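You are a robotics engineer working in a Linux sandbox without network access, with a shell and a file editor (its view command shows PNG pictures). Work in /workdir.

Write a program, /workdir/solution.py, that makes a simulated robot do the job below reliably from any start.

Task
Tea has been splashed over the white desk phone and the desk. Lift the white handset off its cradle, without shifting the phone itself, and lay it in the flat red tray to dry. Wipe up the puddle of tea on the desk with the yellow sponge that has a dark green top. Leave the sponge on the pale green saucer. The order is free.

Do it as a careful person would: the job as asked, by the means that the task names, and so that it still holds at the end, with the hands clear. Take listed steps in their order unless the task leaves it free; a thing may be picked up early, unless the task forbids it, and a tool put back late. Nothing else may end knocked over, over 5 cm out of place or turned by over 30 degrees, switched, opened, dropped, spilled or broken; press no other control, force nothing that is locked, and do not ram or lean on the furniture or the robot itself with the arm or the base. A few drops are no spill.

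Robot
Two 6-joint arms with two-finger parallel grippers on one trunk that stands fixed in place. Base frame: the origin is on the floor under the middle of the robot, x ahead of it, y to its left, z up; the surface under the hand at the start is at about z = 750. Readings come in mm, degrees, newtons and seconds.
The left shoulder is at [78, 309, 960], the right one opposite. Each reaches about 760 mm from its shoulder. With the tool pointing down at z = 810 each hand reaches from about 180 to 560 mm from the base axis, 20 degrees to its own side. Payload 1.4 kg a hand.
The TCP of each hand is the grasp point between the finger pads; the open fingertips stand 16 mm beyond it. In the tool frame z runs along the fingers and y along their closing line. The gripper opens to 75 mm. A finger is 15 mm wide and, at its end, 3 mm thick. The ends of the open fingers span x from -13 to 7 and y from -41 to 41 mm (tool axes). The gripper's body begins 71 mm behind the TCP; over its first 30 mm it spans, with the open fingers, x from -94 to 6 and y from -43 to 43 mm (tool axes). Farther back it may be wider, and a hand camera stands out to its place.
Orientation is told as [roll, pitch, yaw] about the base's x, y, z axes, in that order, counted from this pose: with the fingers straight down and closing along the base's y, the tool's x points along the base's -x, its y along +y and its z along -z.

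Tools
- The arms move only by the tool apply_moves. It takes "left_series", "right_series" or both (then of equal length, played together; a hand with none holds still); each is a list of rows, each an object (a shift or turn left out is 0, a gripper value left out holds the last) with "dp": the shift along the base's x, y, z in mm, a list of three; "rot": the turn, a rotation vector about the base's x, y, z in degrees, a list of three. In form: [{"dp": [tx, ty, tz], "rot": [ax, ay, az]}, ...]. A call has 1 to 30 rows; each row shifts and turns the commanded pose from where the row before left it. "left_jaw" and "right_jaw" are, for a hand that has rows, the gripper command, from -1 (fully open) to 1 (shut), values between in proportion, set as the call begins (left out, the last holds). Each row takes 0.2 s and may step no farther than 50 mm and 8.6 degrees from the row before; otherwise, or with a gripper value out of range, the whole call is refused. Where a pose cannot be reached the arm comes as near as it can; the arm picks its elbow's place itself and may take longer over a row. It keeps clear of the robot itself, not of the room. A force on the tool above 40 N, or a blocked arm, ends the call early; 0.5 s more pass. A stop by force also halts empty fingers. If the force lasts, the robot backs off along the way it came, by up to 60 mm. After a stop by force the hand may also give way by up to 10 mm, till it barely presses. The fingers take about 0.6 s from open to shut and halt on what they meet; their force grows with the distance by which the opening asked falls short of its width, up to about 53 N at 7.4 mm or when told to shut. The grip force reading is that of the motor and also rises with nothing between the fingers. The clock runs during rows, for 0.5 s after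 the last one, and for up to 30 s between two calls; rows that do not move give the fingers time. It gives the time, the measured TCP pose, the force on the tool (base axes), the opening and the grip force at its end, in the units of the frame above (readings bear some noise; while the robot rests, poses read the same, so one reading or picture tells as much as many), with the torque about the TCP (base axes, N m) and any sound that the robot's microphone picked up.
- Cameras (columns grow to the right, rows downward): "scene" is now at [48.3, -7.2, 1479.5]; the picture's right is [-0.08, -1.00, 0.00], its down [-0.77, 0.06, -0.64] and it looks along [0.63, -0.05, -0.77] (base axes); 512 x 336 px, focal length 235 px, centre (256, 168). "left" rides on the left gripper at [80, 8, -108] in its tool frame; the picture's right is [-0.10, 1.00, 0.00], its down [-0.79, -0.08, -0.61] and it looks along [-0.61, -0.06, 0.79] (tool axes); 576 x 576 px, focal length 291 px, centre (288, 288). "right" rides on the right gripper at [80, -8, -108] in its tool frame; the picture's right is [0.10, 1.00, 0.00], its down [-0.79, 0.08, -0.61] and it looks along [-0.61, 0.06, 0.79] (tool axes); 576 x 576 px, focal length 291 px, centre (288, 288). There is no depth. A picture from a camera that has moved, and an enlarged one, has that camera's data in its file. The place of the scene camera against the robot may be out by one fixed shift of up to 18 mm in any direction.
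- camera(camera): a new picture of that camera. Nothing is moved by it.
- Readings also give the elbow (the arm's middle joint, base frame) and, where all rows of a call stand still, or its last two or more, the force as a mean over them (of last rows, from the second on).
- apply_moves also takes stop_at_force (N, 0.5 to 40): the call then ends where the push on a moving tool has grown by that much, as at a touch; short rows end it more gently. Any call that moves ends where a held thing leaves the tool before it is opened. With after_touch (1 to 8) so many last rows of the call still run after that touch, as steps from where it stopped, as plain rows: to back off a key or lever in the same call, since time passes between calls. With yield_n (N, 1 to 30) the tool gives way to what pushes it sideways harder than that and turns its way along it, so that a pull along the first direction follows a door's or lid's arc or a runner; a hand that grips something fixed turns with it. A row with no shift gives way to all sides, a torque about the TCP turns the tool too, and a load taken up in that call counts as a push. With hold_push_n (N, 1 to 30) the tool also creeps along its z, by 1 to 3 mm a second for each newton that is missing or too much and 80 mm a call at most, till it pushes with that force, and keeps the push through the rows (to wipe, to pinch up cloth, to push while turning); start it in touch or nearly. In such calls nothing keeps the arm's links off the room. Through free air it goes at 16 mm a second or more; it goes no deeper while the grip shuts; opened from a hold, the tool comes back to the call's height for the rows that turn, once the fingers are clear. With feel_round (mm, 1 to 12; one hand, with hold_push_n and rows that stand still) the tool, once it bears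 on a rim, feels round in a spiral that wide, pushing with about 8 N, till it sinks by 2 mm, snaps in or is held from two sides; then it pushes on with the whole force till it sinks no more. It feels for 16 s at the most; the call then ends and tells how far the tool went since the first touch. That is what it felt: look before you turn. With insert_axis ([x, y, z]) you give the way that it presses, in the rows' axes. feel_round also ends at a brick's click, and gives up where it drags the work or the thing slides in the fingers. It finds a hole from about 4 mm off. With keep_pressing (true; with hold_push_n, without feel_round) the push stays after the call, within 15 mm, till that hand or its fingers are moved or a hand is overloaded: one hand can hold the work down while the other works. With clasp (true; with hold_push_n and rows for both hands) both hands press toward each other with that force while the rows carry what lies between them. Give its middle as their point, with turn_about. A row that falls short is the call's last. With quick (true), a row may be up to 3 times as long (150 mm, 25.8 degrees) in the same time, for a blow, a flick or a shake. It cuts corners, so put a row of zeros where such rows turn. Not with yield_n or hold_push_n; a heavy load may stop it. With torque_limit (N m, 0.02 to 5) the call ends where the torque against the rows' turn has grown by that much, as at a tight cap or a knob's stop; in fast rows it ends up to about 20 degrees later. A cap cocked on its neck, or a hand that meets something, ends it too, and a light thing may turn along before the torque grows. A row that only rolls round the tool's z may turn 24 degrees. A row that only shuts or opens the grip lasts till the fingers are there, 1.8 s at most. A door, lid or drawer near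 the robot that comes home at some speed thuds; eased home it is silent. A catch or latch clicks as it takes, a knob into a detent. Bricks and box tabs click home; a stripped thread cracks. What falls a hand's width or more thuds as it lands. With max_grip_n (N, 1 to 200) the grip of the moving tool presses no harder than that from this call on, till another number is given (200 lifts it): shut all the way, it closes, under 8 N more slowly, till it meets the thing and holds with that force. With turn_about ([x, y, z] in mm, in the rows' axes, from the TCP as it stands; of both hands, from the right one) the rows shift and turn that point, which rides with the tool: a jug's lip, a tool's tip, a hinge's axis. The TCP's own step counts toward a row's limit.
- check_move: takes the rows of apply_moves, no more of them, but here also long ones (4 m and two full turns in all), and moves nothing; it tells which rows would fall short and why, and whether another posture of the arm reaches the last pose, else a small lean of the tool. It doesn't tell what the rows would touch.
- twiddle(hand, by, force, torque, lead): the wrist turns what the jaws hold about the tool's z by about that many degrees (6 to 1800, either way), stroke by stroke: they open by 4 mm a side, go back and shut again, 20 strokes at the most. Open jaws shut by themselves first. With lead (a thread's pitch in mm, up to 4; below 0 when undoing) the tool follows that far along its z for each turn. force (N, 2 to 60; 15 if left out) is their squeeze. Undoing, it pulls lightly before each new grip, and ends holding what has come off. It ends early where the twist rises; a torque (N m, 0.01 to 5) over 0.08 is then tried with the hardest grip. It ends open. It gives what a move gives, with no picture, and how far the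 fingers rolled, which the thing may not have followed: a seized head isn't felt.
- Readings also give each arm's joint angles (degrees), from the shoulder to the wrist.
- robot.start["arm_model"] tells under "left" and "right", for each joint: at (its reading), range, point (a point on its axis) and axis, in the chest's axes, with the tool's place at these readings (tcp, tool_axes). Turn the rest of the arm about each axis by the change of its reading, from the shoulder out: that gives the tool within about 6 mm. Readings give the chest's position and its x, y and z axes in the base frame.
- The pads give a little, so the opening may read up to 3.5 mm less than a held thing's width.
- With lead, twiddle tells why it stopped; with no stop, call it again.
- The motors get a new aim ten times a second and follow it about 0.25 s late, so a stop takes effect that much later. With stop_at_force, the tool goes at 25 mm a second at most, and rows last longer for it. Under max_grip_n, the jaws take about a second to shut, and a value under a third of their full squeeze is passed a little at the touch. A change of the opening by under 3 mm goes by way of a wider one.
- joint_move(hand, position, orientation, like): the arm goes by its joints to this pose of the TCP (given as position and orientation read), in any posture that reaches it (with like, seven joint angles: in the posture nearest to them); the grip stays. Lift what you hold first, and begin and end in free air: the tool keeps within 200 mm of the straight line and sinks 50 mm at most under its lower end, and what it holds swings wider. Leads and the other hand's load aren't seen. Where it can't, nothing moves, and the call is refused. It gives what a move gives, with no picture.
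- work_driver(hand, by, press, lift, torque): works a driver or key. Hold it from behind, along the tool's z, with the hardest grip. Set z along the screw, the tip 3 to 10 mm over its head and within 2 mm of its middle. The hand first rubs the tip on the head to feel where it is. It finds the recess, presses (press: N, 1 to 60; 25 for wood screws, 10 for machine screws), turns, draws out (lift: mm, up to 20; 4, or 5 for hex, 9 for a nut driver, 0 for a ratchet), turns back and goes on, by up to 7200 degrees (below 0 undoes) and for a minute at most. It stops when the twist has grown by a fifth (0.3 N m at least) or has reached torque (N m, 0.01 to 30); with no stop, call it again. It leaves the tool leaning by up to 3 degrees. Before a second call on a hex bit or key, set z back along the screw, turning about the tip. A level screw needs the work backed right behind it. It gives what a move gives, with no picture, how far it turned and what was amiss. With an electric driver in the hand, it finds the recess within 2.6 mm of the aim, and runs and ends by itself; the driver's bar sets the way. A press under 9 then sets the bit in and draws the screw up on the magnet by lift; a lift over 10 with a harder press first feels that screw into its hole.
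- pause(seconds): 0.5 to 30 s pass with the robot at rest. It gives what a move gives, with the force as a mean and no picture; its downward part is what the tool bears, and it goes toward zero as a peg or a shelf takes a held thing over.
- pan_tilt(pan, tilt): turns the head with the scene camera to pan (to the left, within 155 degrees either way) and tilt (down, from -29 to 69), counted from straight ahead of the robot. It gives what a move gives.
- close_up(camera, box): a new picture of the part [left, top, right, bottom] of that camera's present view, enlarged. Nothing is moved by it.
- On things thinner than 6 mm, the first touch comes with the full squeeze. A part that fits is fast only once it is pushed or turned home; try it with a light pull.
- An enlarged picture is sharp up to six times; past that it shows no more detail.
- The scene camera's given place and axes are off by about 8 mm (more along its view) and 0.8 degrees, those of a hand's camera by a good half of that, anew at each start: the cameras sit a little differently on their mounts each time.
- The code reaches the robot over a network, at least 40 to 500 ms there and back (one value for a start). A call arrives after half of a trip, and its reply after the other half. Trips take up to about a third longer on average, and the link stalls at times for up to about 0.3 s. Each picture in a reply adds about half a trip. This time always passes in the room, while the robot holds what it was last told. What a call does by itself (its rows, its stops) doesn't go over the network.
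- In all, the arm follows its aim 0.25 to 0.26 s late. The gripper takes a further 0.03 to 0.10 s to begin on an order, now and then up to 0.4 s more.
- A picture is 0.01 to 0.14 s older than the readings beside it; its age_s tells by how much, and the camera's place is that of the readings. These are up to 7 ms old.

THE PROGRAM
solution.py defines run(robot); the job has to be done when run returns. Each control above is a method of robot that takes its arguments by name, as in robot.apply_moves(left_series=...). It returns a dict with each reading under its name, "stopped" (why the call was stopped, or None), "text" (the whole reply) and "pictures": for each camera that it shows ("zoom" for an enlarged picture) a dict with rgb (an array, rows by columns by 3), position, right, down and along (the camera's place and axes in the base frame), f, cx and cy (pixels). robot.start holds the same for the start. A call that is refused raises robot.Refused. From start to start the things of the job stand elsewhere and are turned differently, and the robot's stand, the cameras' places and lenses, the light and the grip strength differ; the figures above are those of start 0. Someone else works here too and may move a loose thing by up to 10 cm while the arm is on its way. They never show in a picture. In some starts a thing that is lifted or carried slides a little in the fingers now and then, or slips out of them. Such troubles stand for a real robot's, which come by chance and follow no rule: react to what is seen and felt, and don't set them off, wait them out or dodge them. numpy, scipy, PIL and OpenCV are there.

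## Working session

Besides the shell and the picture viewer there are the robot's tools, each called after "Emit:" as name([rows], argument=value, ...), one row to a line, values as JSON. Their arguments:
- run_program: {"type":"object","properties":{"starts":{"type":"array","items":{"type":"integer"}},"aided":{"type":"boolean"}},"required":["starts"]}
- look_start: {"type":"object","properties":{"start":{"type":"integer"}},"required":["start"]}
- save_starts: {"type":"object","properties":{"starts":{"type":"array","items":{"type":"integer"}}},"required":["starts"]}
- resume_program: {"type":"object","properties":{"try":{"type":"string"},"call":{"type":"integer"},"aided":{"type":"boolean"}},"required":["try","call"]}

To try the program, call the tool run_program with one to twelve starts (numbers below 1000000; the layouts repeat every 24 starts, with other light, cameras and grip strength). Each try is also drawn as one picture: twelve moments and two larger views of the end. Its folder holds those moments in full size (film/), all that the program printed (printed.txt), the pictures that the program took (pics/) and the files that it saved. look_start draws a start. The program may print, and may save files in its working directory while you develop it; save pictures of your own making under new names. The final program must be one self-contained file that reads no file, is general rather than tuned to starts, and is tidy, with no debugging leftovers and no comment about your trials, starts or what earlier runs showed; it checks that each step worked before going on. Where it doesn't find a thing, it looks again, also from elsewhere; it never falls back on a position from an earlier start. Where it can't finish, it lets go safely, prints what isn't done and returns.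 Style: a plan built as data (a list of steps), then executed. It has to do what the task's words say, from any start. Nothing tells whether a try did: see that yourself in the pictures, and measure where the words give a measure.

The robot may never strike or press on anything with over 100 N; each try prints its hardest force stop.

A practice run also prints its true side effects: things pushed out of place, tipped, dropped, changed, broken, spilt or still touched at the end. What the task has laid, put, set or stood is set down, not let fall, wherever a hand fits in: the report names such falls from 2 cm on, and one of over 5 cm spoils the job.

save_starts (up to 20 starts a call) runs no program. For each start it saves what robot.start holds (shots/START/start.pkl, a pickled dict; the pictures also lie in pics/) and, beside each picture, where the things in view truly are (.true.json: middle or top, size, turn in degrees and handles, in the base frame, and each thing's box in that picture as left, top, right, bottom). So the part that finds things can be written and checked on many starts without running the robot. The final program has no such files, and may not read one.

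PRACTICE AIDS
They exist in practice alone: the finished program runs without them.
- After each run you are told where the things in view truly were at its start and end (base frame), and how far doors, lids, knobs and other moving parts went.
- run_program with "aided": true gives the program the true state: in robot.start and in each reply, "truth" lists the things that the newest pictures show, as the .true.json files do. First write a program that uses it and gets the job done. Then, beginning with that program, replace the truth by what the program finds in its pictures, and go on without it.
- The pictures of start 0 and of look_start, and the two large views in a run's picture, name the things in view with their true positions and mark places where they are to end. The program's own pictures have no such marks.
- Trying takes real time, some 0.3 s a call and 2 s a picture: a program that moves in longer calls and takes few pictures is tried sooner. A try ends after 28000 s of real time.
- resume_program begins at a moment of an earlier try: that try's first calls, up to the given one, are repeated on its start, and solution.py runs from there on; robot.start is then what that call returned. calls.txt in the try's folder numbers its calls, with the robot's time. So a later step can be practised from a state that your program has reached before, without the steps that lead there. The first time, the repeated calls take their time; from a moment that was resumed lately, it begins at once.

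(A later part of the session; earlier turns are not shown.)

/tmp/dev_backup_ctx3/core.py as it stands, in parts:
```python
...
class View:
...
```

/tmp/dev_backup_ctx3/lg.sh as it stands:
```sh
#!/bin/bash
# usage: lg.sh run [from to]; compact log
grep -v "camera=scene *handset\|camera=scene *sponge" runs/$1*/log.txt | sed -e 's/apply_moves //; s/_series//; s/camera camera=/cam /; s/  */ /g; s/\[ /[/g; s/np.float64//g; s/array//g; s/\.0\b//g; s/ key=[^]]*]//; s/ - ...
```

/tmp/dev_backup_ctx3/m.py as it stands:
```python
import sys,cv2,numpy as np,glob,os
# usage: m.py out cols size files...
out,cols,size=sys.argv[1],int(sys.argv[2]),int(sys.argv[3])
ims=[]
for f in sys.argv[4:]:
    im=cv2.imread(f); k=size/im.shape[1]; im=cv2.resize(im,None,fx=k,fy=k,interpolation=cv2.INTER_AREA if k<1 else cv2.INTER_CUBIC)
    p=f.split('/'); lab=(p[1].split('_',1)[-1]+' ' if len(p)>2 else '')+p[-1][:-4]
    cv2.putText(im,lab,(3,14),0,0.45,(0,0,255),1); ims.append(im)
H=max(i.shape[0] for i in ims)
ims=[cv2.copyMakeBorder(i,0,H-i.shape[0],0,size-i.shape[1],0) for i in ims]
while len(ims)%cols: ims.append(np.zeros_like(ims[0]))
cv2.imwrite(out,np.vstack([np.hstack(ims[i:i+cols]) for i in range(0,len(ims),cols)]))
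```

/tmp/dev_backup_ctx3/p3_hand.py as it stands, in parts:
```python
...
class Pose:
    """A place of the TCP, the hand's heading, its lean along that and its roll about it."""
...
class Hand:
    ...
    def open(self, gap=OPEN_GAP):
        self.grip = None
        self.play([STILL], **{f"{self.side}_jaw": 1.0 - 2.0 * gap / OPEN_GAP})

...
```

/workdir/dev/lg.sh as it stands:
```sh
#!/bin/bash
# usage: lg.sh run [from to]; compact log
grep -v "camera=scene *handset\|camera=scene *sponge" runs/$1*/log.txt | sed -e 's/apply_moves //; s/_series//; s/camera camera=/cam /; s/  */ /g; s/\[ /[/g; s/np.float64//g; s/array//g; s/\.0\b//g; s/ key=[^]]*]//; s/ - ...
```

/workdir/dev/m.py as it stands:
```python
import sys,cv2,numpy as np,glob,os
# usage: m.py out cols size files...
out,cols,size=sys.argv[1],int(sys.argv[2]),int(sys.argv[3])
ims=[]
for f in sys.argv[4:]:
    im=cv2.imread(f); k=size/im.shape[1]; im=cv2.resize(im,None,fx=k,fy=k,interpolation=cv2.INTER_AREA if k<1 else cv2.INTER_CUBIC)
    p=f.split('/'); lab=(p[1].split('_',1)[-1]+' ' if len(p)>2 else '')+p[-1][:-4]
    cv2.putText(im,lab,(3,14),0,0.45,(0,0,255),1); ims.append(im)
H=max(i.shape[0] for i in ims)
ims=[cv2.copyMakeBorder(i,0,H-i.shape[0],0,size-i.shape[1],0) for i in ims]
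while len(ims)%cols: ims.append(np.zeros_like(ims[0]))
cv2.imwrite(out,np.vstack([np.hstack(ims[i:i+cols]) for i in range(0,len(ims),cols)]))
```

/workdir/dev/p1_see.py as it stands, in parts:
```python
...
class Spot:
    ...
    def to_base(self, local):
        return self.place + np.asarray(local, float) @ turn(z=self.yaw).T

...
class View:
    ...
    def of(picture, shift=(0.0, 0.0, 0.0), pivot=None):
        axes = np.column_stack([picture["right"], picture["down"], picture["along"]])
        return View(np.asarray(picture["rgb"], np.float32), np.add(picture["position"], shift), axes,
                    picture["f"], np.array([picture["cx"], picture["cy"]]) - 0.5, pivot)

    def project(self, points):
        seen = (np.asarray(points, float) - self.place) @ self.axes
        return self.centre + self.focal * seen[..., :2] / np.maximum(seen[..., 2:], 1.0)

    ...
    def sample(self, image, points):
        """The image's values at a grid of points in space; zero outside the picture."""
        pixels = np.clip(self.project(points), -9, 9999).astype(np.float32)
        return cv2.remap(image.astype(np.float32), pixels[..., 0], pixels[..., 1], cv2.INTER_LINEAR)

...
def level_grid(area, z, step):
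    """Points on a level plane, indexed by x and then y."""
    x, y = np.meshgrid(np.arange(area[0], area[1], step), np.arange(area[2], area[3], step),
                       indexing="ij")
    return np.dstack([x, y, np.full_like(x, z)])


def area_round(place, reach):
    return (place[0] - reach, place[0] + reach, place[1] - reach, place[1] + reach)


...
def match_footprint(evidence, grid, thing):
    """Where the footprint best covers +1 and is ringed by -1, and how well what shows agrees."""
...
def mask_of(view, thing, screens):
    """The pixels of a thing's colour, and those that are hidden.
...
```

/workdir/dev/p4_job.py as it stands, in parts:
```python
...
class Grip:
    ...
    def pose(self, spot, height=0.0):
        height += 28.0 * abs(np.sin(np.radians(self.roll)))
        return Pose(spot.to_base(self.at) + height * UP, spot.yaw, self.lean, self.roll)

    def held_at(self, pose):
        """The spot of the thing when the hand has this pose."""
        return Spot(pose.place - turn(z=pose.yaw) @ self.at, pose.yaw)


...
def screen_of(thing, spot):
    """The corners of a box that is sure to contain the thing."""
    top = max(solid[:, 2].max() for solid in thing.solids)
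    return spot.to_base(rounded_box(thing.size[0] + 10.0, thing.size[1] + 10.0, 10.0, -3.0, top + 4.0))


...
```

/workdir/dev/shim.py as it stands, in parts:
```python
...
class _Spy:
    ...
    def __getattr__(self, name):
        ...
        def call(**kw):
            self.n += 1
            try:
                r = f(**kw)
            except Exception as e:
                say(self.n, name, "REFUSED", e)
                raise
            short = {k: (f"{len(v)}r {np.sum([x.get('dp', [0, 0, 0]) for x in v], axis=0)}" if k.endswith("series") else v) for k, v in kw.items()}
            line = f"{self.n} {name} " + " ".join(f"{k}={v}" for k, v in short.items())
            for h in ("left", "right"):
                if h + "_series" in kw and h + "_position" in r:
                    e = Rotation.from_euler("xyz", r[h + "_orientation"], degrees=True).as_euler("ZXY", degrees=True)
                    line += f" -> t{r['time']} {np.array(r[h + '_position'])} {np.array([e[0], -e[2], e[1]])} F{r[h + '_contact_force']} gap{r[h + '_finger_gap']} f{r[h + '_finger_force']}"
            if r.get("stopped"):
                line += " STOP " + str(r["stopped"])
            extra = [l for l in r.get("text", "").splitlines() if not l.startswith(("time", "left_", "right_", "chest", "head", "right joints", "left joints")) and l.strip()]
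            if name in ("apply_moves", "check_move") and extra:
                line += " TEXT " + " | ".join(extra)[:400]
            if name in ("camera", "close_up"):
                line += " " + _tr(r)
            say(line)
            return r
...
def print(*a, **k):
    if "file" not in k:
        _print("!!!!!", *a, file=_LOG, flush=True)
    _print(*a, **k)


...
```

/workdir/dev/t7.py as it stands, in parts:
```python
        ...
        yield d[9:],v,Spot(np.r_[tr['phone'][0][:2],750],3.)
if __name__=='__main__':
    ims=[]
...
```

Emit:
run_program(starts=[2,3,5,6,7,8], aided=true)

```text
start 2: the program ran to its end; ended at 616 s after 470 calls; force stops 0; side effects: none; picture: runs/013_start2/film.png
truly, at the start (base frame, mm): cordless phone handset middle [569.0, 275.0, 811.0], turned -87.0 degrees; void card tray bed top [600.0, -70.0, 754.0], turned -90.0 degrees; sponge middle [388.0, -154.0, 766.0]; saucer middle [393.0, -300.0, 756.0], turned 56.0 degrees; white printer scanner lid middle [570.0, 608.0, 921.0], turned to -0.0 degrees (shut 0.0, open 80.0); white printer middle [568.0, 628.0, 841.0], turned -178.0 degrees; void card tray middle [600.0, -70.0, 756.0], turned -90.0 degrees; desk phone star key middle [516.0, 197.0, 783.0], slid to -0.0 (shut 0.0, open 2.0); desk phone seven key middle [535.0, 198.0, 787.0], slid to -0.0 (shut 0.0, open 2.0); desk phone hash key middle [518.0, 155.0, 784.0], slid to -0.0 (shut 0.0, open 2.0); desk phone four key middle [553.0, 199.0, 791.0], slid to -0.0 (shut 0.0, open 2.0); white printer cord middle [689.0, 408.0, 762.0]; desk phone zero key middle [517.0, 176.0, 783.0], slid to -0.0 (shut 0.0, open 2.0); desk phone nine key middle [537.0, 156.0, 788.0], slid to -0.0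 (shut 0.0, open 2.0); desk phone one key middle [572.0, 201.0, 796.0], slid to -0.0 (shut 0.0, open 2.0); desk phone eight key middle [536.0, 177.0, 788.0], slid to -0.0 (shut 0.0, open 2.0)
truly, at the end (base frame, mm): cordless phone handset middle [379.0, 49.0, 768.0], turned -86.0 degrees; void card tray bed top [600.0, -70.0, 754.0], turned -90.0 degrees; sponge middle [347.0, 155.0, 766.0]; saucer middle [393.0, -300.0, 756.0], turned 56.0 degrees; white printer scanner lid middle [570.0, 608.0, 921.0], turned to -0.0 degrees (shut 0.0, open 80.0); white printer middle [568.0, 628.0, 841.0], turned -178.0 degrees; gift box middle [485.0, -706.0, 838.0], turned -91.0 degrees; desk phone star key middle [516.0, 196.0, 783.0], slid to -0.0 (shut 0.0, open 2.0); desk phone seven key middle [534.0, 198.0, 787.0], slid to -0.0 (shut 0.0, open 2.0); desk phone zero key middle [517.0, 175.0, 783.0], slid to -0.0 (shut 0.0, open 2.0); desk phone four key middle [553.0, 199.0, 791.0], slid to -0.0 (shut 0.0, open 2.0); desk phone eight key middle [536.0, 177.0, 788.0], slid to -0.0 (shut 0.0, open 2.0)
truly, parts that move: white printer scanner lid turns from 0 (shut) to 80 (open) degrees: -0 at the start, -0 to -0 on the way, -0 at the end; desk phone star key slides from 0 (shut) to 2 (open) mm: -0 at the start, -0 to -0 on the way, -0 at the end; desk phone seven key slides from 0 (shut) to 2 (open) mm: -0 at the start, -0 to -0 on the way, -0 at the end; desk phone hash key slides from 0 (shut) to 2 (open) mm: -0 at the start, -0 to -0 on the way, -0 at the end; desk phone four key slides from 0 (shut) to 2 (open) mm: -0 at the start, -0 to -0 on the way, -0 at the end; desk phone zero key slides from 0 (shut) to 2 (open) mm: -0 at the start, -0 to -0 on the way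, -0 at the end; desk phone nine key slides from 0 (shut) to 2 (open) mm: -0 at the start, -0 to -0 on the way, -0 at the end; desk phone one key slides from 0 (shut) to 2 (open) mm: -0 at the start, -0 to -0 on the way, -0 at the end
Trouble in trying to leave the sponge on the saucer: the saucer is not where it was measured
Trouble in trying to leave the sponge on the saucer: the saucer is not where it was measured
Trouble in trying to leave the sponge on the saucer: the saucer is not where it was measured
Trouble in trying to leave the sponge on the saucer: the saucer is not where it was measured
Not done: leave the sponge on the saucer
Trouble in trying to lay the handset in the tray: the right hand does not see what it was sent to
Trouble in trying to lay the handset in the tray: the right hand does not see what it was sent to
Trouble in trying to lay the handset in the tray: the right hand does not see what it was sent to
Trouble in trying to lay the handset in the tray: the right hand does not see what it was sent to
Not done: lay the handset in the tray

start 3: the program ran to its end; ended at 197 s after 140 calls; force stops 0; side effects: none; picture: runs/013_start3/film.png
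truly, at the start (base frame, mm): cordless phone handset middle [569.0, 225.0, 811.0], turned -87.0 degrees; void card tray bed top [600.0, -120.0, 754.0], turned -90.0 degrees; sponge middle [341.0, -88.0, 766.0]; saucer middle [324.0, -397.0, 756.0], turned -134.0 degrees; white printer scanner lid middle [570.0, 558.0, 921.0], turned to -0.0 degrees (shut 0.0, open 80.0); white printer middle [568.0, 578.0, 841.0], turned -178.0 degrees; void card tray middle [600.0, -120.0, 756.0], turned -90.0 degrees; desk phone hash key middle [518.0, 105.0, 784.0], slid to -0.0 (shut 0.0, open 2.0); desk phone nine key middle [537.0, 106.0, 788.0], slid to -0.0 (shut 0.0, open 2.0); desk phone zero key middle [517.0, 126.0, 783.0], slid to -0.0 (shut 0.0, open 2.0); desk phone six key middle [556.0, 107.0, 792.0], slid to -0.0 (shut 0.0, open 2.0); desk phone eight key middle [536.0, 127.0, 788.0], slid to -0.0 (shut 0.0, open 2.0); desk phone star key middle [516.0, 147.0, 783.0], slid to -0.0 (shut 0.0, open 2.0); desk phone seven key middle [535.0, 148.0, 787.0], slid to -0.0 (shut 0.0, open 2.0); desk phone four key middle [553.0, 149.0, 791.0], slid to -0.0 (shut 0.0, open 2.0)
truly, at the end (base frame, mm): cordless phone handset middle [604.0, -127.0, 772.0], turned 1.0 degrees; void card tray bed top [600.0, -120.0, 754.0], turned -90.0 degrees; sponge middle [329.0, -394.0, 778.0]; saucer middle [324.0, -397.0, 756.0], turned -134.0 degrees; white printer scanner lid middle [570.0, 558.0, 921.0], turned to -0.0 degrees (shut 0.0, open 80.0); white printer middle [568.0, 578.0, 841.0], turned -178.0 degrees; gift box cord handle middle [422.0, -755.0, 891.0], turned to 138.0 degrees (shut -25.0, open 138.0); desk phone star key middle [516.0, 147.0, 783.0], slid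 to -0.0 (shut 0.0, open 2.0)
truly, parts that move: white printer scanner lid turns from 0 (shut) to 80 (open) degrees: -0 at the start, -0 to -0 on the way, -0 at the end; desk phone hash key slides from 0 (shut) to 2 (open) mm: -0 at the start, -0 to -0 on the way, -0 at the end; desk phone nine key slides from 0 (shut) to 2 (open) mm: -0 at the start, -0 to -0 on the way, -0 at the end; desk phone zero key slides from 0 (shut) to 2 (open) mm: -0 at the start, -0 to -0 on the way, -0 at the end; desk phone six key slides from 0 (shut) to 2 (open) mm: -0 at the start, -0 to -0 on the way, -0 at the end; desk phone eight key slides from 0 (shut) to 2 (open) mm: -0 at the start, -0 to -0 on the way, -0 at the end; desk phone star key slides from 0 (shut) to 2 (open) mm: -0 at the start, -0 to -0 on the way, -0 at the end; desk phone seven key slides from 0 (shut) to 2 (open) mm: -0 at the start, -0 to -0 on the way, -0 at the end

start 5: the program ran to its end; ended at 442 s after 355 calls; force stops 0; side effects: sponge was laid on the spill, not wiped over it; picture: runs/013_start5/film.png
truly, at the start (base frame, mm): cordless phone handset middle [519.0, 175.0, 811.0], turned -87.0 degrees; void card tray bed top [550.0, -170.0, 754.0], turned -90.0 degrees; sponge middle [290.0, -131.0, 766.0]; saucer middle [456.0, -403.0, 756.0], turned -20.0 degrees; white printer scanner lid middle [520.0, 508.0, 921.0], turned to -0.0 degrees (shut 0.0, open 80.0); void card tray middle [550.0, -170.0, 756.0], turned -90.0 degrees; white printer middle [518.0, 528.0, 841.0], turned -178.0 degrees; desk phone hash key middle [468.0, 55.0, 784.0], slid to -0.0 (shut 0.0, open 2.0); desk phone nine key middle [487.0, 56.0, 788.0], slid to -0.0 (shut 0.0,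 open 2.0); desk phone six key middle [506.0, 58.0, 792.0], slid to -0.0 (shut 0.0, open 2.0); desk phone three key middle [525.0, 59.0, 797.0], slid to -0.0 (shut 0.0, open 2.0); desk phone zero key middle [467.0, 76.0, 783.0], slid to -0.0 (shut 0.0, open 2.0); desk phone eight key middle [486.0, 77.0, 788.0], slid to -0.0 (shut 0.0, open 2.0); desk phone five key middle [505.0, 78.0, 792.0], slid to -0.0 (shut 0.0, open 2.0); desk phone two key middle [524.0, 80.0, 796.0], slid to -0.0 (shut 0.0, open 2.0); desk phone star key middle [466.0, 97.0, 783.0], slid to -0.0 (shut 0.0, open 2.0)
truly, at the end (base frame, mm): cordless phone handset middle [286.0, 17.0, 768.0], turned -96.0 degrees; void card tray bed top [550.0, -170.0, 754.0], turned -90.0 degrees; sponge middle [290.0, -131.0, 766.0]; saucer middle [456.0, -403.0, 756.0], turned -20.0 degrees; white printer scanner lid middle [520.0, 508.0, 921.0], turned to -0.0 degrees (shut 0.0, open 80.0); white printer middle [518.0, 528.0, 841.0], turned -178.0 degrees; gift box cord handle middle [372.0, -805.0, 891.0], turned to 138.0 degrees (shut -25.0, open 138.0)
truly, parts that move: white printer scanner lid turns from 0 (shut) to 80 (open) degrees: -0 at the start, -0 to -0 on the way, -0 at the end; desk phone hash key slides from 0 (shut) to 2 (open) mm: -0 at the start, -0 to -0 on the way, -0 at the end; desk phone nine key slides from 0 (shut) to 2 (open) mm: -0 at the start, -0 to -0 on the way, -0 at the end; desk phone six key slides from 0 (shut) to 2 (open) mm: -0 at the start, -0 to -0 on the way, -0 at the end; desk phone three key slides from 0 (shut) to 2 (open) mm: -0 at the start, -0 to -0 on the way, -0 at the end; desk phone zero key slides from 0 (shut) to 2 (open) mm: -0 at the start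, -0 to -0 on the way, -0 at the end; desk phone eight key slides from 0 (shut) to 2 (open) mm: -0 at the start, -0 to -0 on the way, -0 at the end; desk phone five key slides from 0 (shut) to 2 (open) mm: -0 at the start, -0 to -0 on the way, -0 at the end
Trouble in trying to wipe up the tea: the right hand was stopped: out of reach
Trouble in trying to wipe up the tea: the right hand was stopped: out of reach
Trouble in trying to wipe up the tea: the right hand was stopped: out of reach
Trouble in trying to wipe up the tea: the right hand was stopped: out of reach
Trouble in trying to wipe up the tea: the right hand was stopped: out of reach
Not done: wipe up the tea
Trouble in trying to leave the sponge on the saucer: the right hand was stopped: out of reach
Trouble in trying to leave the sponge on the saucer: the right hand was stopped: out of reach
Trouble in trying to leave the sponge on the saucer: the right hand was stopped: out of reach
Trouble in trying to leave the sponge on the saucer: the right hand was stopped: out of reach
Not done: leave the sponge on the saucer
Trouble in trying to lay the handset in the tray: the right hand was stopped: out of reach
Trouble in trying to lay the handset in the tray: the left hand does not hold the handset (gap 0.0 mm)
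Trouble in trying to lay the handset in the tray: the left hand does not hold the handset (gap 0.0 mm)
Trouble in trying to lay the handset in the tray: the left hand does not hold the handset (gap 0.0 mm)
Not done: lay the handset in the tray

start 6: the program ran to its end; ended at 500 s after 394 calls; force stops 0; side effects: none; picture: runs/013_start6/film.png
truly, at the start (base frame, mm): cordless phone handset middle [569.0, 275.0, 811.0], turned -87.0 degrees; void card tray bed top [600.0, -70.0, 754.0], turned -90.0 degrees; sponge middle [353.0, -44.0, 766.0]; saucer middle [388.0, -260.0, 756.0], turned 126.0 degrees; white printer scanner lid middle [570.0, 608.0, 921.0], turned to -0.0 degrees (shut 0.0, open 80.0); white printer middle [568.0, 628.0, 841.0], turned -178.0 degrees; void card tray middle [600.0, -70.0, 756.0], turned -90.0 degrees; desk phone star key middle [516.0, 197.0, 783.0], slid to -0.0 (shut 0.0, open 2.0); desk phone seven key middle [535.0, 198.0, 787.0], slid to -0.0 (shut 0.0, open 2.0); white printer cord middle [689.0, 408.0, 762.0]; desk phone four key middle [553.0, 199.0, 791.0], slid to -0.0 (shut 0.0, open 2.0); desk phone hash key middle [518.0, 155.0, 784.0], slid to -0.0 (shut 0.0, open 2.0); desk phone zero key middle [517.0, 176.0, 783.0], slid to -0.0 (shut 0.0, open 2.0); desk phone one key middle [572.0, 201.0, 796.0], slid to -0.0 (shut 0.0, open 2.0); desk phone nine key middle [537.0, 156.0, 788.0], slid to -0.0 (shut 0.0, open 2.0); desk phone eight key middle [536.0, 177.0, 788.0], slid to -0.0 (shut 0.0, open 2.0)
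truly, at the end (base frame, mm): cordless phone handset middle [392.0, -50.0, 768.0], turned -86.0 degrees; void card tray bed top [600.0, -70.0, 754.0], turned -90.0 degrees; sponge middle [380.0, -119.0, 766.0]; saucer middle [388.0, -260.0, 756.0], turned 126.0 degrees; gift box cord handle middle [422.0, -705.0, 891.0], turned to 138.0 degrees (shut -25.0, open 138.0); white printer scanner lid middle [570.0, 608.0, 921.0], turned to -0.0 degrees (shut 0.0, open 80.0); gift box middle [485.0, -706.0, 838.0], turned -91.0 degrees; white printer middle [568.0, 628.0, 841.0], turned -178.0 degrees; desk phone star key middle [516.0, 197.0, 783.0], slid to -0.0 (shut 0.0, open 2.0); desk phone seven key middle [534.0, 198.0, 787.0], slid to -0.0 (shut 0.0, open 2.0); desk phone zero key middle [517.0, 176.0, 783.0], slid to -0.0 (shut 0.0, open 2.0)
truly, parts that move: white printer scanner lid turns from 0 (shut) to 80 (open) degrees: -0 at the start, -0 to -0 on the way, -0 at the end; desk phone star key slides from 0 (shut) to 2 (open) mm: -0 at the start, -0 to -0 on the way, -0 at the end; desk phone seven key slides from 0 (shut) to 2 (open) mm: -0 at the start, -0 to -0 on the way, -0 at the end; desk phone four key slides from 0 (shut) to 2 (open) mm: -0 at the start, -0 to -0 on the way, -0 at the end; desk phone hash key slides from 0 (shut) to 2 (open) mm: -0 at the start, -0 to -0 on the way, -0 at the end; desk phone zero key slides from 0 (shut) to 2 (open) mm: -0 at the start, -0 to -0 on the way, -0 at the end; desk phone one key slides from 0 (shut) to 2 (open) mm: -0 at the start, -0 to -0 on the way, -0 at the end; desk phone nine key slides from 0 (shut) to 2 (open) mm: -0 at the start, -0 to -0 on the way, -0 at the end
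Trouble in trying to leave the sponge on the saucer: the saucer is not where it was measured
Trouble in trying to leave the sponge on the saucer: the saucer is not where it was measured
Trouble in trying to leave the sponge on the saucer: the saucer is not where it was measured
Trouble in trying to leave the sponge on the saucer: the saucer is not where it was measured
Not done: leave the sponge on the saucer
Trouble in trying to lay the handset in the tray: the fingers met something above the handset
Trouble in trying to lay the handset in the tray: the fingers met something above the handset
Trouble in trying to lay the handset in the tray: the fingers met something above the handset
Trouble in trying to lay the handset in the tray: the fingers met something above the handset
Not done: lay the handset in the tray

start 7: the program ran to its end; ended at 369 s after 285 calls; force stops 0; side effects: none; picture: runs/013_start7/film.png
truly, at the start (base frame, mm): cordless phone handset middle [569.0, 225.0, 811.0], turned -87.0 degrees; void card tray bed top [600.0, -120.0, 754.0], turned -90.0 degrees; sponge middle [438.0, -157.0, 766.0]; saucer middle [399.0, -330.0, 756.0], turned 68.0 degrees; white printer scanner lid middle [570.0, 558.0, 921.0], turned to -0.0 degrees (shut 0.0, open 80.0); white printer middle [568.0, 578.0, 841.0], turned -178.0 degrees; void card tray middle [600.0, -120.0, 756.0], turned -90.0 degrees; white printer cord middle [689.0, 358.0, 762.0]; desk phone star key middle [516.0, 147.0, 783.0], slid to -0.0 (shut 0.0, open 2.0); desk phone seven key middle [535.0, 148.0, 787.0], slid to -0.0 (shut 0.0, open 2.0); desk phone four key middle [553.0, 149.0, 791.0], slid to -0.0 (shut 0.0, open 2.0); desk phone hash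 key middle [518.0, 105.0, 784.0], slid to -0.0 (shut 0.0, open 2.0); desk phone one key middle [572.0, 151.0, 796.0], slid to -0.0 (shut 0.0, open 2.0); desk phone zero key middle [517.0, 126.0, 783.0], slid to -0.0 (shut 0.0, open 2.0); desk phone eight key middle [536.0, 127.0, 788.0], slid to -0.0 (shut 0.0, open 2.0); desk phone nine key middle [537.0, 106.0, 788.0], slid to -0.0 (shut 0.0, open 2.0)
truly, at the end (base frame, mm): cordless phone handset middle [368.0, -5.0, 768.0], turned -83.0 degrees; void card tray bed top [600.0, -120.0, 754.0], turned -90.0 degrees; sponge middle [402.0, -329.0, 778.0]; saucer middle [399.0, -330.0, 756.0], turned 68.0 degrees; white printer scanner lid middle [570.0, 558.0, 921.0], turned to -0.0 degrees (shut 0.0, open 80.0); gift box cord handle middle [422.0, -755.0, 891.0], turned to 138.0 degrees (shut -25.0, open 138.0); white printer middle [568.0, 578.0, 841.0], turned -178.0 degrees
truly, parts that move: white printer scanner lid turns from 0 (shut) to 80 (open) degrees: -0 at the start, -0 to -0 on the way, -0 at the end; desk phone star key slides from 0 (shut) to 2 (open) mm: -0 at the start, -0 to -0 on the way, -0 at the end; desk phone seven key slides from 0 (shut) to 2 (open) mm: -0 at the start, -0 to -0 on the way, -0 at the end; desk phone four key slides from 0 (shut) to 2 (open) mm: -0 at the start, -0 to -0 on the way, -0 at the end; desk phone hash key slides from 0 (shut) to 2 (open) mm: -0 at the start, -0 to -0 on the way, -0 at the end; desk phone one key slides from 0 (shut) to 2 (open) mm: -0 at the start, -0 to -0 on the way, -0 at the end; desk phone zero key slides from 0 (shut) to 2 (open) mm: -0 at the start, -0 to -0 on the way, -0 at the end; desk phone eight key slides from 0 (shut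) to 2 (open) mm: -0 at the start, -0 to -0 on the way, -0 at the end
Trouble in trying to lay the handset in the tray: the right hand does not see what it was sent to
Trouble in trying to lay the handset in the tray: the right hand does not see what it was sent to
Trouble in trying to lay the handset in the tray: the right hand does not see what it was sent to
Trouble in trying to lay the handset in the tray: the right hand does not see what it was sent to
Not done: lay the handset in the tray

start 8: the program ran to its end; ended at 397 s after 319 calls; force stops 0; side effects: none; picture: runs/013_start8/film.png
truly, at the start (base frame, mm): cordless phone handset middle [569.0, 175.0, 811.0], turned -87.0 degrees; void card tray bed top [600.0, -170.0, 754.0], turned -90.0 degrees; sponge middle [337.0, -210.0, 766.0]; saucer middle [424.0, -391.0, 756.0], turned -37.0 degrees; white printer scanner lid middle [570.0, 508.0, 921.0], turned to -0.0 degrees (shut 0.0, open 80.0); white printer middle [568.0, 528.0, 841.0], turned -178.0 degrees; void card tray middle [600.0, -170.0, 756.0], turned -90.0 degrees; desk phone star key middle [516.0, 97.0, 783.0], slid to -0.0 (shut 0.0, open 2.0); desk phone seven key middle [535.0, 98.0, 787.0], slid to -0.0 (shut 0.0, open 2.0); desk phone four key middle [553.0, 99.0, 791.0], slid to -0.0 (shut 0.0, open 2.0); desk phone zero key middle [517.0, 76.0, 783.0], slid to -0.0 (shut 0.0, open 2.0); desk phone eight key middle [536.0, 77.0, 788.0], slid to -0.0 (shut 0.0, open 2.0); desk phone one key middle [572.0, 101.0, 796.0], slid to -0.0 (shut 0.0, open 2.0)
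truly, at the end (base frame, mm): cordless phone handset middle [378.0, -50.0, 768.0], turned -85.0 degrees; void card tray bed top [600.0, -170.0, 754.0], turned -90.0 degrees; sponge middle [431.0, -392.0, 778.0]; saucer middle [424.0, -391.0, 756.0], turned -37.0 degrees; white printer scanner lid middle [570.0, 508.0, 921.0], turned to -0.0 degrees (shut 0.0, open 80.0); white printer middle [568.0, 528.0, 841.0], turned -178.0 degrees; gift box cord handle middle [422.0, -805.0, 891.0], turned to 138.0 degrees (shut -25.0, open 138.0)
truly, parts that move: white printer scanner lid turns from 0 (shut) to 80 (open) degrees: -0 at the start, -0 to -0 on the way, -0 at the end; desk phone star key slides from 0 (shut) to 2 (open) mm: -0 at the start, -0 to -0 on the way, -0 at the end; desk phone seven key slides from 0 (shut) to 2 (open) mm: -0 at the start, -0 to -0 on the way, -0 at the end; desk phone four key slides from 0 (shut) to 2 (open) mm: -0 at the start, -0 to -0 on the way, -0 at the end; desk phone zero key slides from 0 (shut) to 2 (open) mm: -0 at the start, -0 to -0 on the way, -0 at the end; desk phone eight key slides from 0 (shut) to 2 (open) mm: -0 at the start, -0 to -0 on the way, -0 at the end; desk phone one key slides from 0 (shut) to 2 (open) mm: -0 at the start, -0 to -0 on the way, -0 at the end; desk phone hash key slides from 0 (shut) to 2 (open) mm: -0 at the start, -0 to -0 on the way, -0 at the end
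Trouble in trying to lift the handset off its cradle: the fingers met something above the handset
Trouble in trying to lay the handset in the tray: the right hand does not see what it was sent to
Trouble in trying to lay the handset in the tray: the right hand does not see what it was sent to
Trouble in trying to lay the handset in the tray: the right hand does not see what it was sent to
Trouble in trying to lay the handset in the tray: the right hand does not see what it was sent to
Not done: lay the handset in the tray
```

```bash
cd /workdir; cat > dev/bad.sh <<'E'
#!/bin/bash
# usage: bad.sh rundir nth ncontext ; lines before the nth trouble
T=$T W=${W:-170} bash dev/lg.sh $1 | grep -v "check_move" | awk -v n=$2 -v c=${3:-8} '{a[NR]=$0} /!!!!!/{k++; if(k==n){for(i=NR-c;i<=NR;i++)print a[i]; exit}}'
E
cat > dev/pic.py <<'E'
import sys,glob,re
# usage: pic.py run call... -> picture files of those calls
def pic(run,call):
    d=glob.glob(f'runs/{run}')[0]
    calls=[l.split() for l in open(d+'/calls.txt')]
    cams=[int(c[0]) for c in calls if c[-1] in('camera','close_up')]
    files=sorted(f for f in glob.glob(d+'/pics/*.png') if not f.split('/')[-1].startswith('000'))
    return files[cams.index(call)]
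if __name__=='__main__':
    print(*[pic(a.split(':')[0],int(a.split(':')[1])) for a in sys.argv[1:]])
E
for a in "013_start2 1 7" "013_start2 6 7" "013_start5 1 5" "013_start6 6 12" "013_start7 1 6" "013_start8 1 9" "013_start8 2 6"; do echo "--- $a"; bash dev/bad.sh $a; done
```

```text
--- 013_start2 1 7
64 right=4r [0 0 -22] [399.8 -238.4 808.7] [1.5 28.2 0.4] gap38.8 f6.9
65 cam right
 find_thing saucer (([395.8, -296 , 754 ]), (4.1))
66 right=4r [-7 -57.6 19.3] [392.1 -295.2 823.4] [1 27.5 -0.4] gap38.8 f6.8
67 right=4r [0 0 -22] [392.5 -295.5 806.4] [1 27.9 -0.4] gap38.8 f7.2
68 cam right
 has_moved saucer True
!!!!! Trouble in trying to leave the sponge on the saucer: the saucer is not where it was measured
--- 013_start2 6 7
312 right=3r [0 0 0] max_grip_n=30 right_jaw=1 [371 173.7 789 ] [5.7 24.7 7.8] gap36.8 f26.8
313 right=4r [0 0 31] [366.7 166.4 799.5] [5.5 23.2 5.9] gap36.4 f26.2
314 right=3r [0 0 20.5] [367.9 168.1 818.8] [5.6 23.2 6 ] gap36.4 f25.7
320 right=19r [229.3 -289.2 -2.6] [596 -117.5 829.7] [90.2 24 -15.4] gap36.4 f26.1
321 right=4r [0 0 -22] [597.1 -116.7 812.7] [90.2 24.1 -15.6] gap36.4 f26
322 cam right
 find_thing tray None
!!!!! Trouble in trying to lay the handset in the tray: the right hand does not see what it was sent to
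--- 013_start5 1 5
15 right=4r [0 0 -22] [253.7 -162 869.1] [17.3 28.1 0.3] gap75.2 f0.1
16 cam right
 find_thing sponge (([292 , -137.1, 747.1]), (18.8))
18 right=2r [35.4 23.9 -42 ] [285.5 -142.6 823.4] [18.2 27.4 -0.2] gap75.2 f0.2
19 right=4r [0 0 -22] [290.2 -138.4 808.4] [18.3 28.2 0.1] gap75.2 f0 TEXT right hand out of reach, approached as far as the arm can: row 4 (row 4: the arm would meet the
!!!!! Trouble in trying to wipe up the tea: the right hand was stopped: out of reach
--- 013_start6 6 12
300 right=4r [0 0 -22] [405.7 -60.1 808 ] [1.7 25.1 -0.1] gap73.1 f0.1
301 cam right
 find_thing handset (([406 , -51.6, 744.6]), (2))
303 right=1r [-3.7 8.3 26.6] [397.5 -59.3 819.7] [1.8 23.7 -0.9] gap73.1 f0.1
304 right=4r [0 0 -22] [402.4 -54.1 811.7] [1.8 25.1 0.1] gap73.1 f0.1
305 cam right
 find_thing handset (([404.9, -51 , 744.5]), (2.3))
307 right=1r [-1.5 3 22.8] [396.3 -56.2 820.8] [2.1 23.4 -1.1] gap73.1 f0
308 right=4r [0 0 -22] [402.9 -50.8 812.6] [2.1 24.9 0 ] gap73.1 f0
309 cam right
 find_thing handset (([404.8, -50.1, 745.2]), (2.5))
310 right=6r [-2.1 0.6 -37.4] [407 -43.6 784.2] [2.5 26.7 1 ] gap73 f0.1
!!!!! Trouble in trying to lay the handset in the tray: the fingers met something above the handset
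--- 013_start7 1 6
112 right=4r [0 0 31] [381.8 -12 786.8] [5.4 23 -1.7] gap35.8 f26.4
113 right=3r [0 0 16.7] [382.6 -10.8 804.2] [5.4 23.1 -1.6] gap35.8 f26.5
118 right=14r [209.5 -170.7 16.7] [592.4 -178.4 830.5] [89.3 23.9 -11.8] gap35.8 f26.1
119 right=4r [0 0 -22] [595.2 -178.3 812.4] [89.3 23.9 -11.8] gap35.8 f25.8
120 cam right
 find_thing tray None
!!!!! Trouble in trying to lay the handset in the tray: the right hand does not see what it was sent to
--- 013_start8 1 9
78 left=1r [0.1 -3.6 25.9] [564.6 178.6 869.3] [2.2 26.7 0.4] gap74.8 f0.1
79 left=4r [0 0 -22] [567.9 177.6 858.9] [2.2 28 0 ] gap74.8 f0.1
80 cam left
 find_phone (([546.3, 81.6, 743.8]), (2.1))
82 left=1r [-1.1 -3.2 24.2] [561.9 176.5 867 ] [2.1 26.4 0.4] gap74.8 f0.1
83 left=4r [0 0 -22] [566.5 174.4 861 ] [2.2 27.9 -0.1] gap74.8 f0
84 cam left
 find_phone (([546.4, 82.6, 743.4]), (1.8))
85 left=6r [0.7 0.9 -38.2] [568.7 174.6 829 ] [2.1 28.7 -0.3] gap74.8 f0
!!!!! Trouble in trying to lift the handset off its cradle: the fingers met something above the handset
--- 013_start8 2 6
139 right=4r [0 0 31] [374.2 -65.5 788.8] [3.4 23 -1.6] gap35.4 f30.8
140 right=2r [0 0 14.5] [374.6 -65.9 803.6] [3.3 23 -1.6] gap35.4 f31.4
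145 right=15r [218.5 -168.2 19.3] [594.9 -229.1 830.5] [89.7 24 -11.4] gap35.4 f30.6
146 right=4r [0 0 -22] [597 -229 814.7] [89.7 24 -11.8] gap35.4 f31.2
147 cam right
 find_thing tray None
!!!!! Trouble in trying to lay the handset in the tray: the right hand does not see what it was sent to
```

```bash
cd /workdir; grep -m2 "would meet" runs/013_start5/log.txt | sed 's/.*TEXT//'; grep -m3 "would meet" runs/013_start5/calls.txt; head -12 runs/013_start2/calls.txt; python3 dev/m.py dev/a.png 3 420 $(python3 dev/pic.py 013_start2:65 013_start2:68 013_start2:322 013_start7:120 013_start8:147 013_start8:84)
```

```text
 right hand out of reach, approached as far as the arm can: row 4 (row 4: the arm would meet the robot's body; short by 4.0 mm and 0.0 degrees)
 right hand out of reach, approached as far as the arm can: row 1 (row 1: the arm would meet the robot's body; short by 6.0 mm and 0.0 degrees)
1 3.1 s apply_moves
2 6.3 s apply_moves
3 7.5 s pan_tilt
4 7.7 s camera
5 7.9 s close_up
6 16.0 s apply_moves
7 16.1 s camera
8 21.1 s apply_moves
9 21.3 s camera
10 21.5 s close_up
11 21.8 s camera
12 22.0 s close_up
```

View /workdir/dev/a.png

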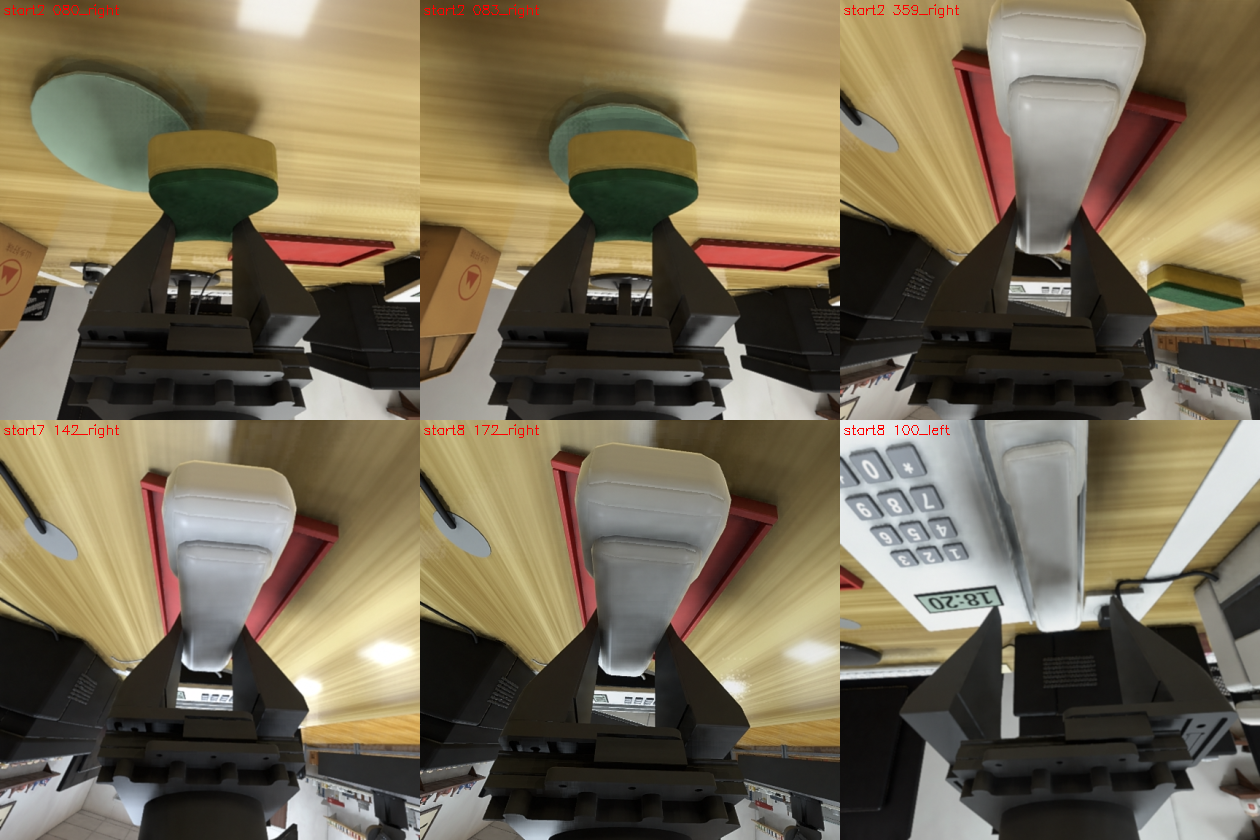

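```bash
cd /workdir; cat > dev/rep.py <<'E'
"""Rebuild the hand-camera finder calls of past runs from their logs."""
import sys,re,glob,json,numpy as np,cv2
sys.path.insert(0,'dev')
from pic import pic
def lib():
    g={'__name__':'sol'}
    import types
    m=types.ModuleType('sol'); sys.modules['sol']=m
    exec(compile(''.join(open(f'dev/{p}.py').read() for p in('p1_see','p2_desk','p3_hand','p4_job')),'sol','exec'),m.__dict__)
    return m
S=lib()
def load(f):
    j=json.load(open(f[:-4]+'.json')); j=j.get('camera',j) if isinstance(j.get('camera'),dict) else j
    import core
    return core.load(f)
def nums(s): return np.array([float(x) for x in re.findall(r'-?\d+\.?\d*',s)])
def cases(run):
    out=[];pose={};gap={};cur=None
    for l in open(f'runs/{run}/log.txt'):
        m=re.match(r'(\d+) apply_moves (left|right)_series.*-> t[\d.]+ (\[.*?\]) (\[.*?\]) F.* gap([\d.]+)',l)
        if m: pose[m[2]]=S.Pose(nums(m[3]),*nums(m[4])); gap[m[2]]=float(m[5])
        m=re.match(r'(\d+) camera camera=(left|right)',l)
        if m:
            tr={k:(nums(v),float(y) if y else None) for k,v,y in re.findall(r'(\w+)=(\[.*?\])(?: y(-?[\d.]+))?',l)}
            cur=dict(run=run,call=int(m[1]),side=m[2],pose=pose[m[2]],gap=gap[m[2]],truth=tr)
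        m=re.match(r' +(find_thing|has_moved|find_phone) +(\w*) *(.*)',l)
        if m and cur:
            cur.update(fn=m[1],thing=m[2],result=m[3]); out.append(cur); cur=None
        if re.match(r'\d+ (close_up|apply)',l): cur=None
    return out
def view(c):
    f=pic(c['run'],c['call']); j=json.load(open(f[:-4]+'.json'))
    import core
    return S.View.of(core.load(f),pivot=c['pose'].place)
E
sed -n 1,30p dev/core.py | head -40; cat runs/013_start2/pics/080_right.json
```

```text
import cv2, json, numpy as np
from scipy.optimize import least_squares
from scipy.spatial.transform import Rotation
def turn(v): return Rotation.from_rotvec(np.radians(v)).as_matrix()
def load(f):
    p=json.load(open(f[:-4]+'.json')); p['rgb']=cv2.imread(f)[:,:,::-1].copy(); return p
class View:
    def __init__(s,p):
        s.rgb=p['rgb']; s.pos=np.array(p['position'],float); s.A=np.c_[p['right'],p['down'],p['along']]; s.f=p['f']; s.c=np.array([p['cx'],p['cy']])-.5
    def project(s,P):
        d=(np.asarray(P)-s.pos)@s.A; return s.c+s.f*d[...,:2]/d[...,2:]
{"position": [278.8, -250.5, 865.5], "right": [-0.1139, 0.9927, -0.0393], "down": [0.4007, 0.0821, 0.9125], "along": [0.9091, 0.0883, -0.4071], "f": 290.8, "cx": 288.0, "cy": 288.0, "age_s": 0.032}
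```

```bash
cd /workdir; cat > dev/t8.py <<'E'
from rep import *
np.set_printoptions(precision=1,suppress=True)
ims=[]
for run,call in (('013_start2',68),('013_start2',322),('013_start7',120),('013_start8',147),('012_start3',129),('012_start1',163)):
    c=[c for c in cases(run) if c['call']==call][0]; v=view(c)
    thing=S.SAUCER if c['thing']=='saucer' else S.TRAY
    grip=S.SPONGE_GRIP if thing is S.SAUCER else S.HANDSET_GRIP
    scr=[S.screen_of(grip.thing,grip.held_at(c['pose']))]
    mask,hidden=S.mask_of(v,thing,scr)
    tr=c['truth'][c['thing']][0]
    grid=S.level_grid(S.area_round(tr,200),750+thing.level,4.0)
    ev=v.sample(np.where(hidden,0,2.0*mask-1),grid)
    g,sc=S.match_footprint(ev,grid,thing); print(run,call,tr,g.place,g.yaw,sc)
    im=v.rgb.copy(); im[mask]=im[mask]*.3+[0,180,0]; im[hidden]=im[hidden]*.5+[0,0,100]
    im=np.clip(im,0,255).astype(np.uint8)[:,:,::-1].copy()
    for p in v.project(g.to_base(thing.solids[0])): cv2.circle(im,tuple(np.clip(p,-99,999).astype(int).tolist()),2,(0,0,0),-1)
    ims.append(cv2.resize(im[:400],None,fx=.72,fy=.72))
cv2.imwrite('dev/a.png',np.vstack([np.hstack(ims[:3]),np.hstack(ims[3:])]))
E
PYTHONPATH=dev python3 dev/t8.py
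```

```text
Traceback (most recent call last):
  File "/workdir/dev/t8.py", line 1, in <module>
    from rep import *
  File "/workdir/dev/rep.py", line 2, in <module>
    import sys,re,glob,json,numpy as np,cv2
ModuleNotFoundError: No module named 'cv2'
```

View /workdir/dev/a.png

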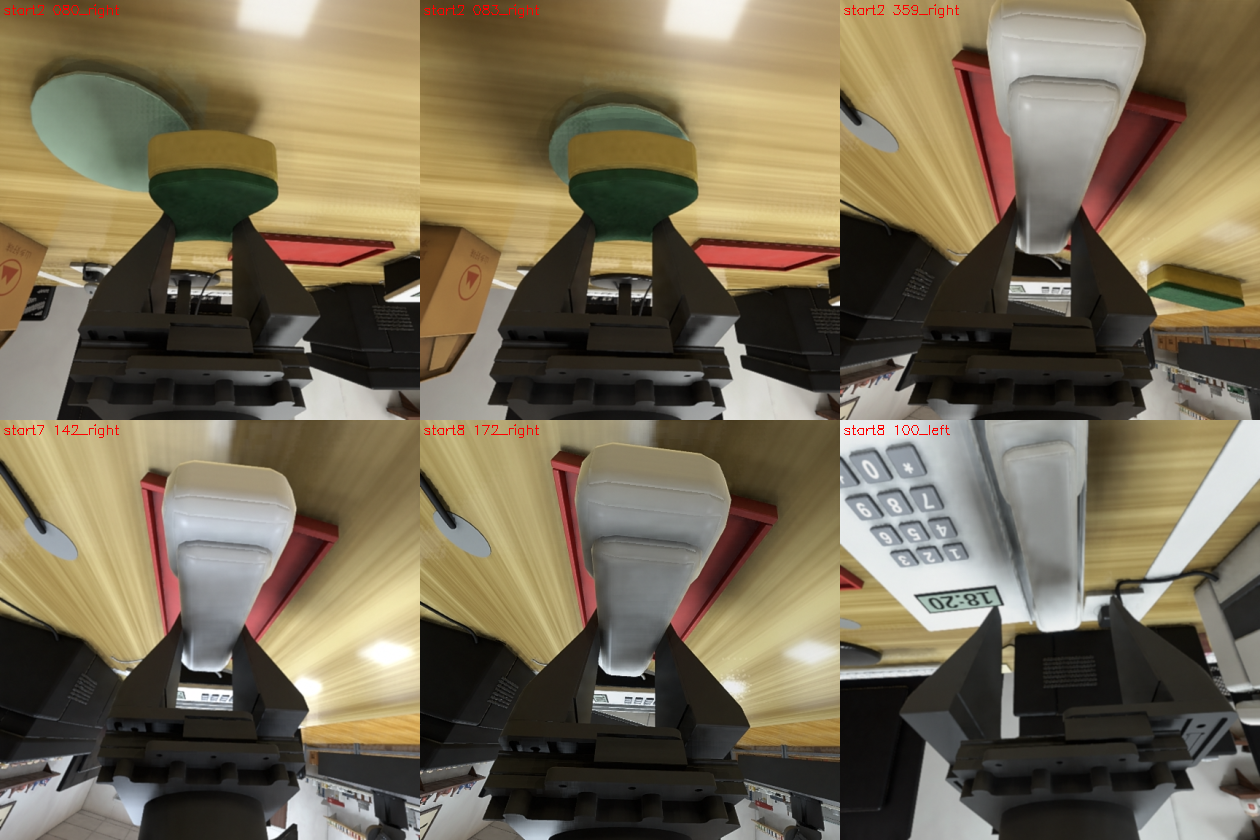

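```bash
cd /workdir; python3 dev/t8.py && echo done
```

```text
013_start2 68 [ 393. -300.  756.] [ 405. -308.  750.] 0.0 0.12269938
013_start2 322 [600. -70. 756.] [596. -66. 750.] 105.0 -0.092125736
013_start7 120 [ 600. -120.  756.] [ 600. -124.  750.] 90.0 0.021138025
013_start8 147 [ 600. -170.  756.] [ 600. -174.  750.] 90.0 0.1288634
012_start3 129 [ 600. -120.  756.] [608. -92. 750.] 90.0 0.42519447
012_start1 163 [ 594. -170.  756.] [ 594. -154.  750.] 97.5 0.33203712
done
```

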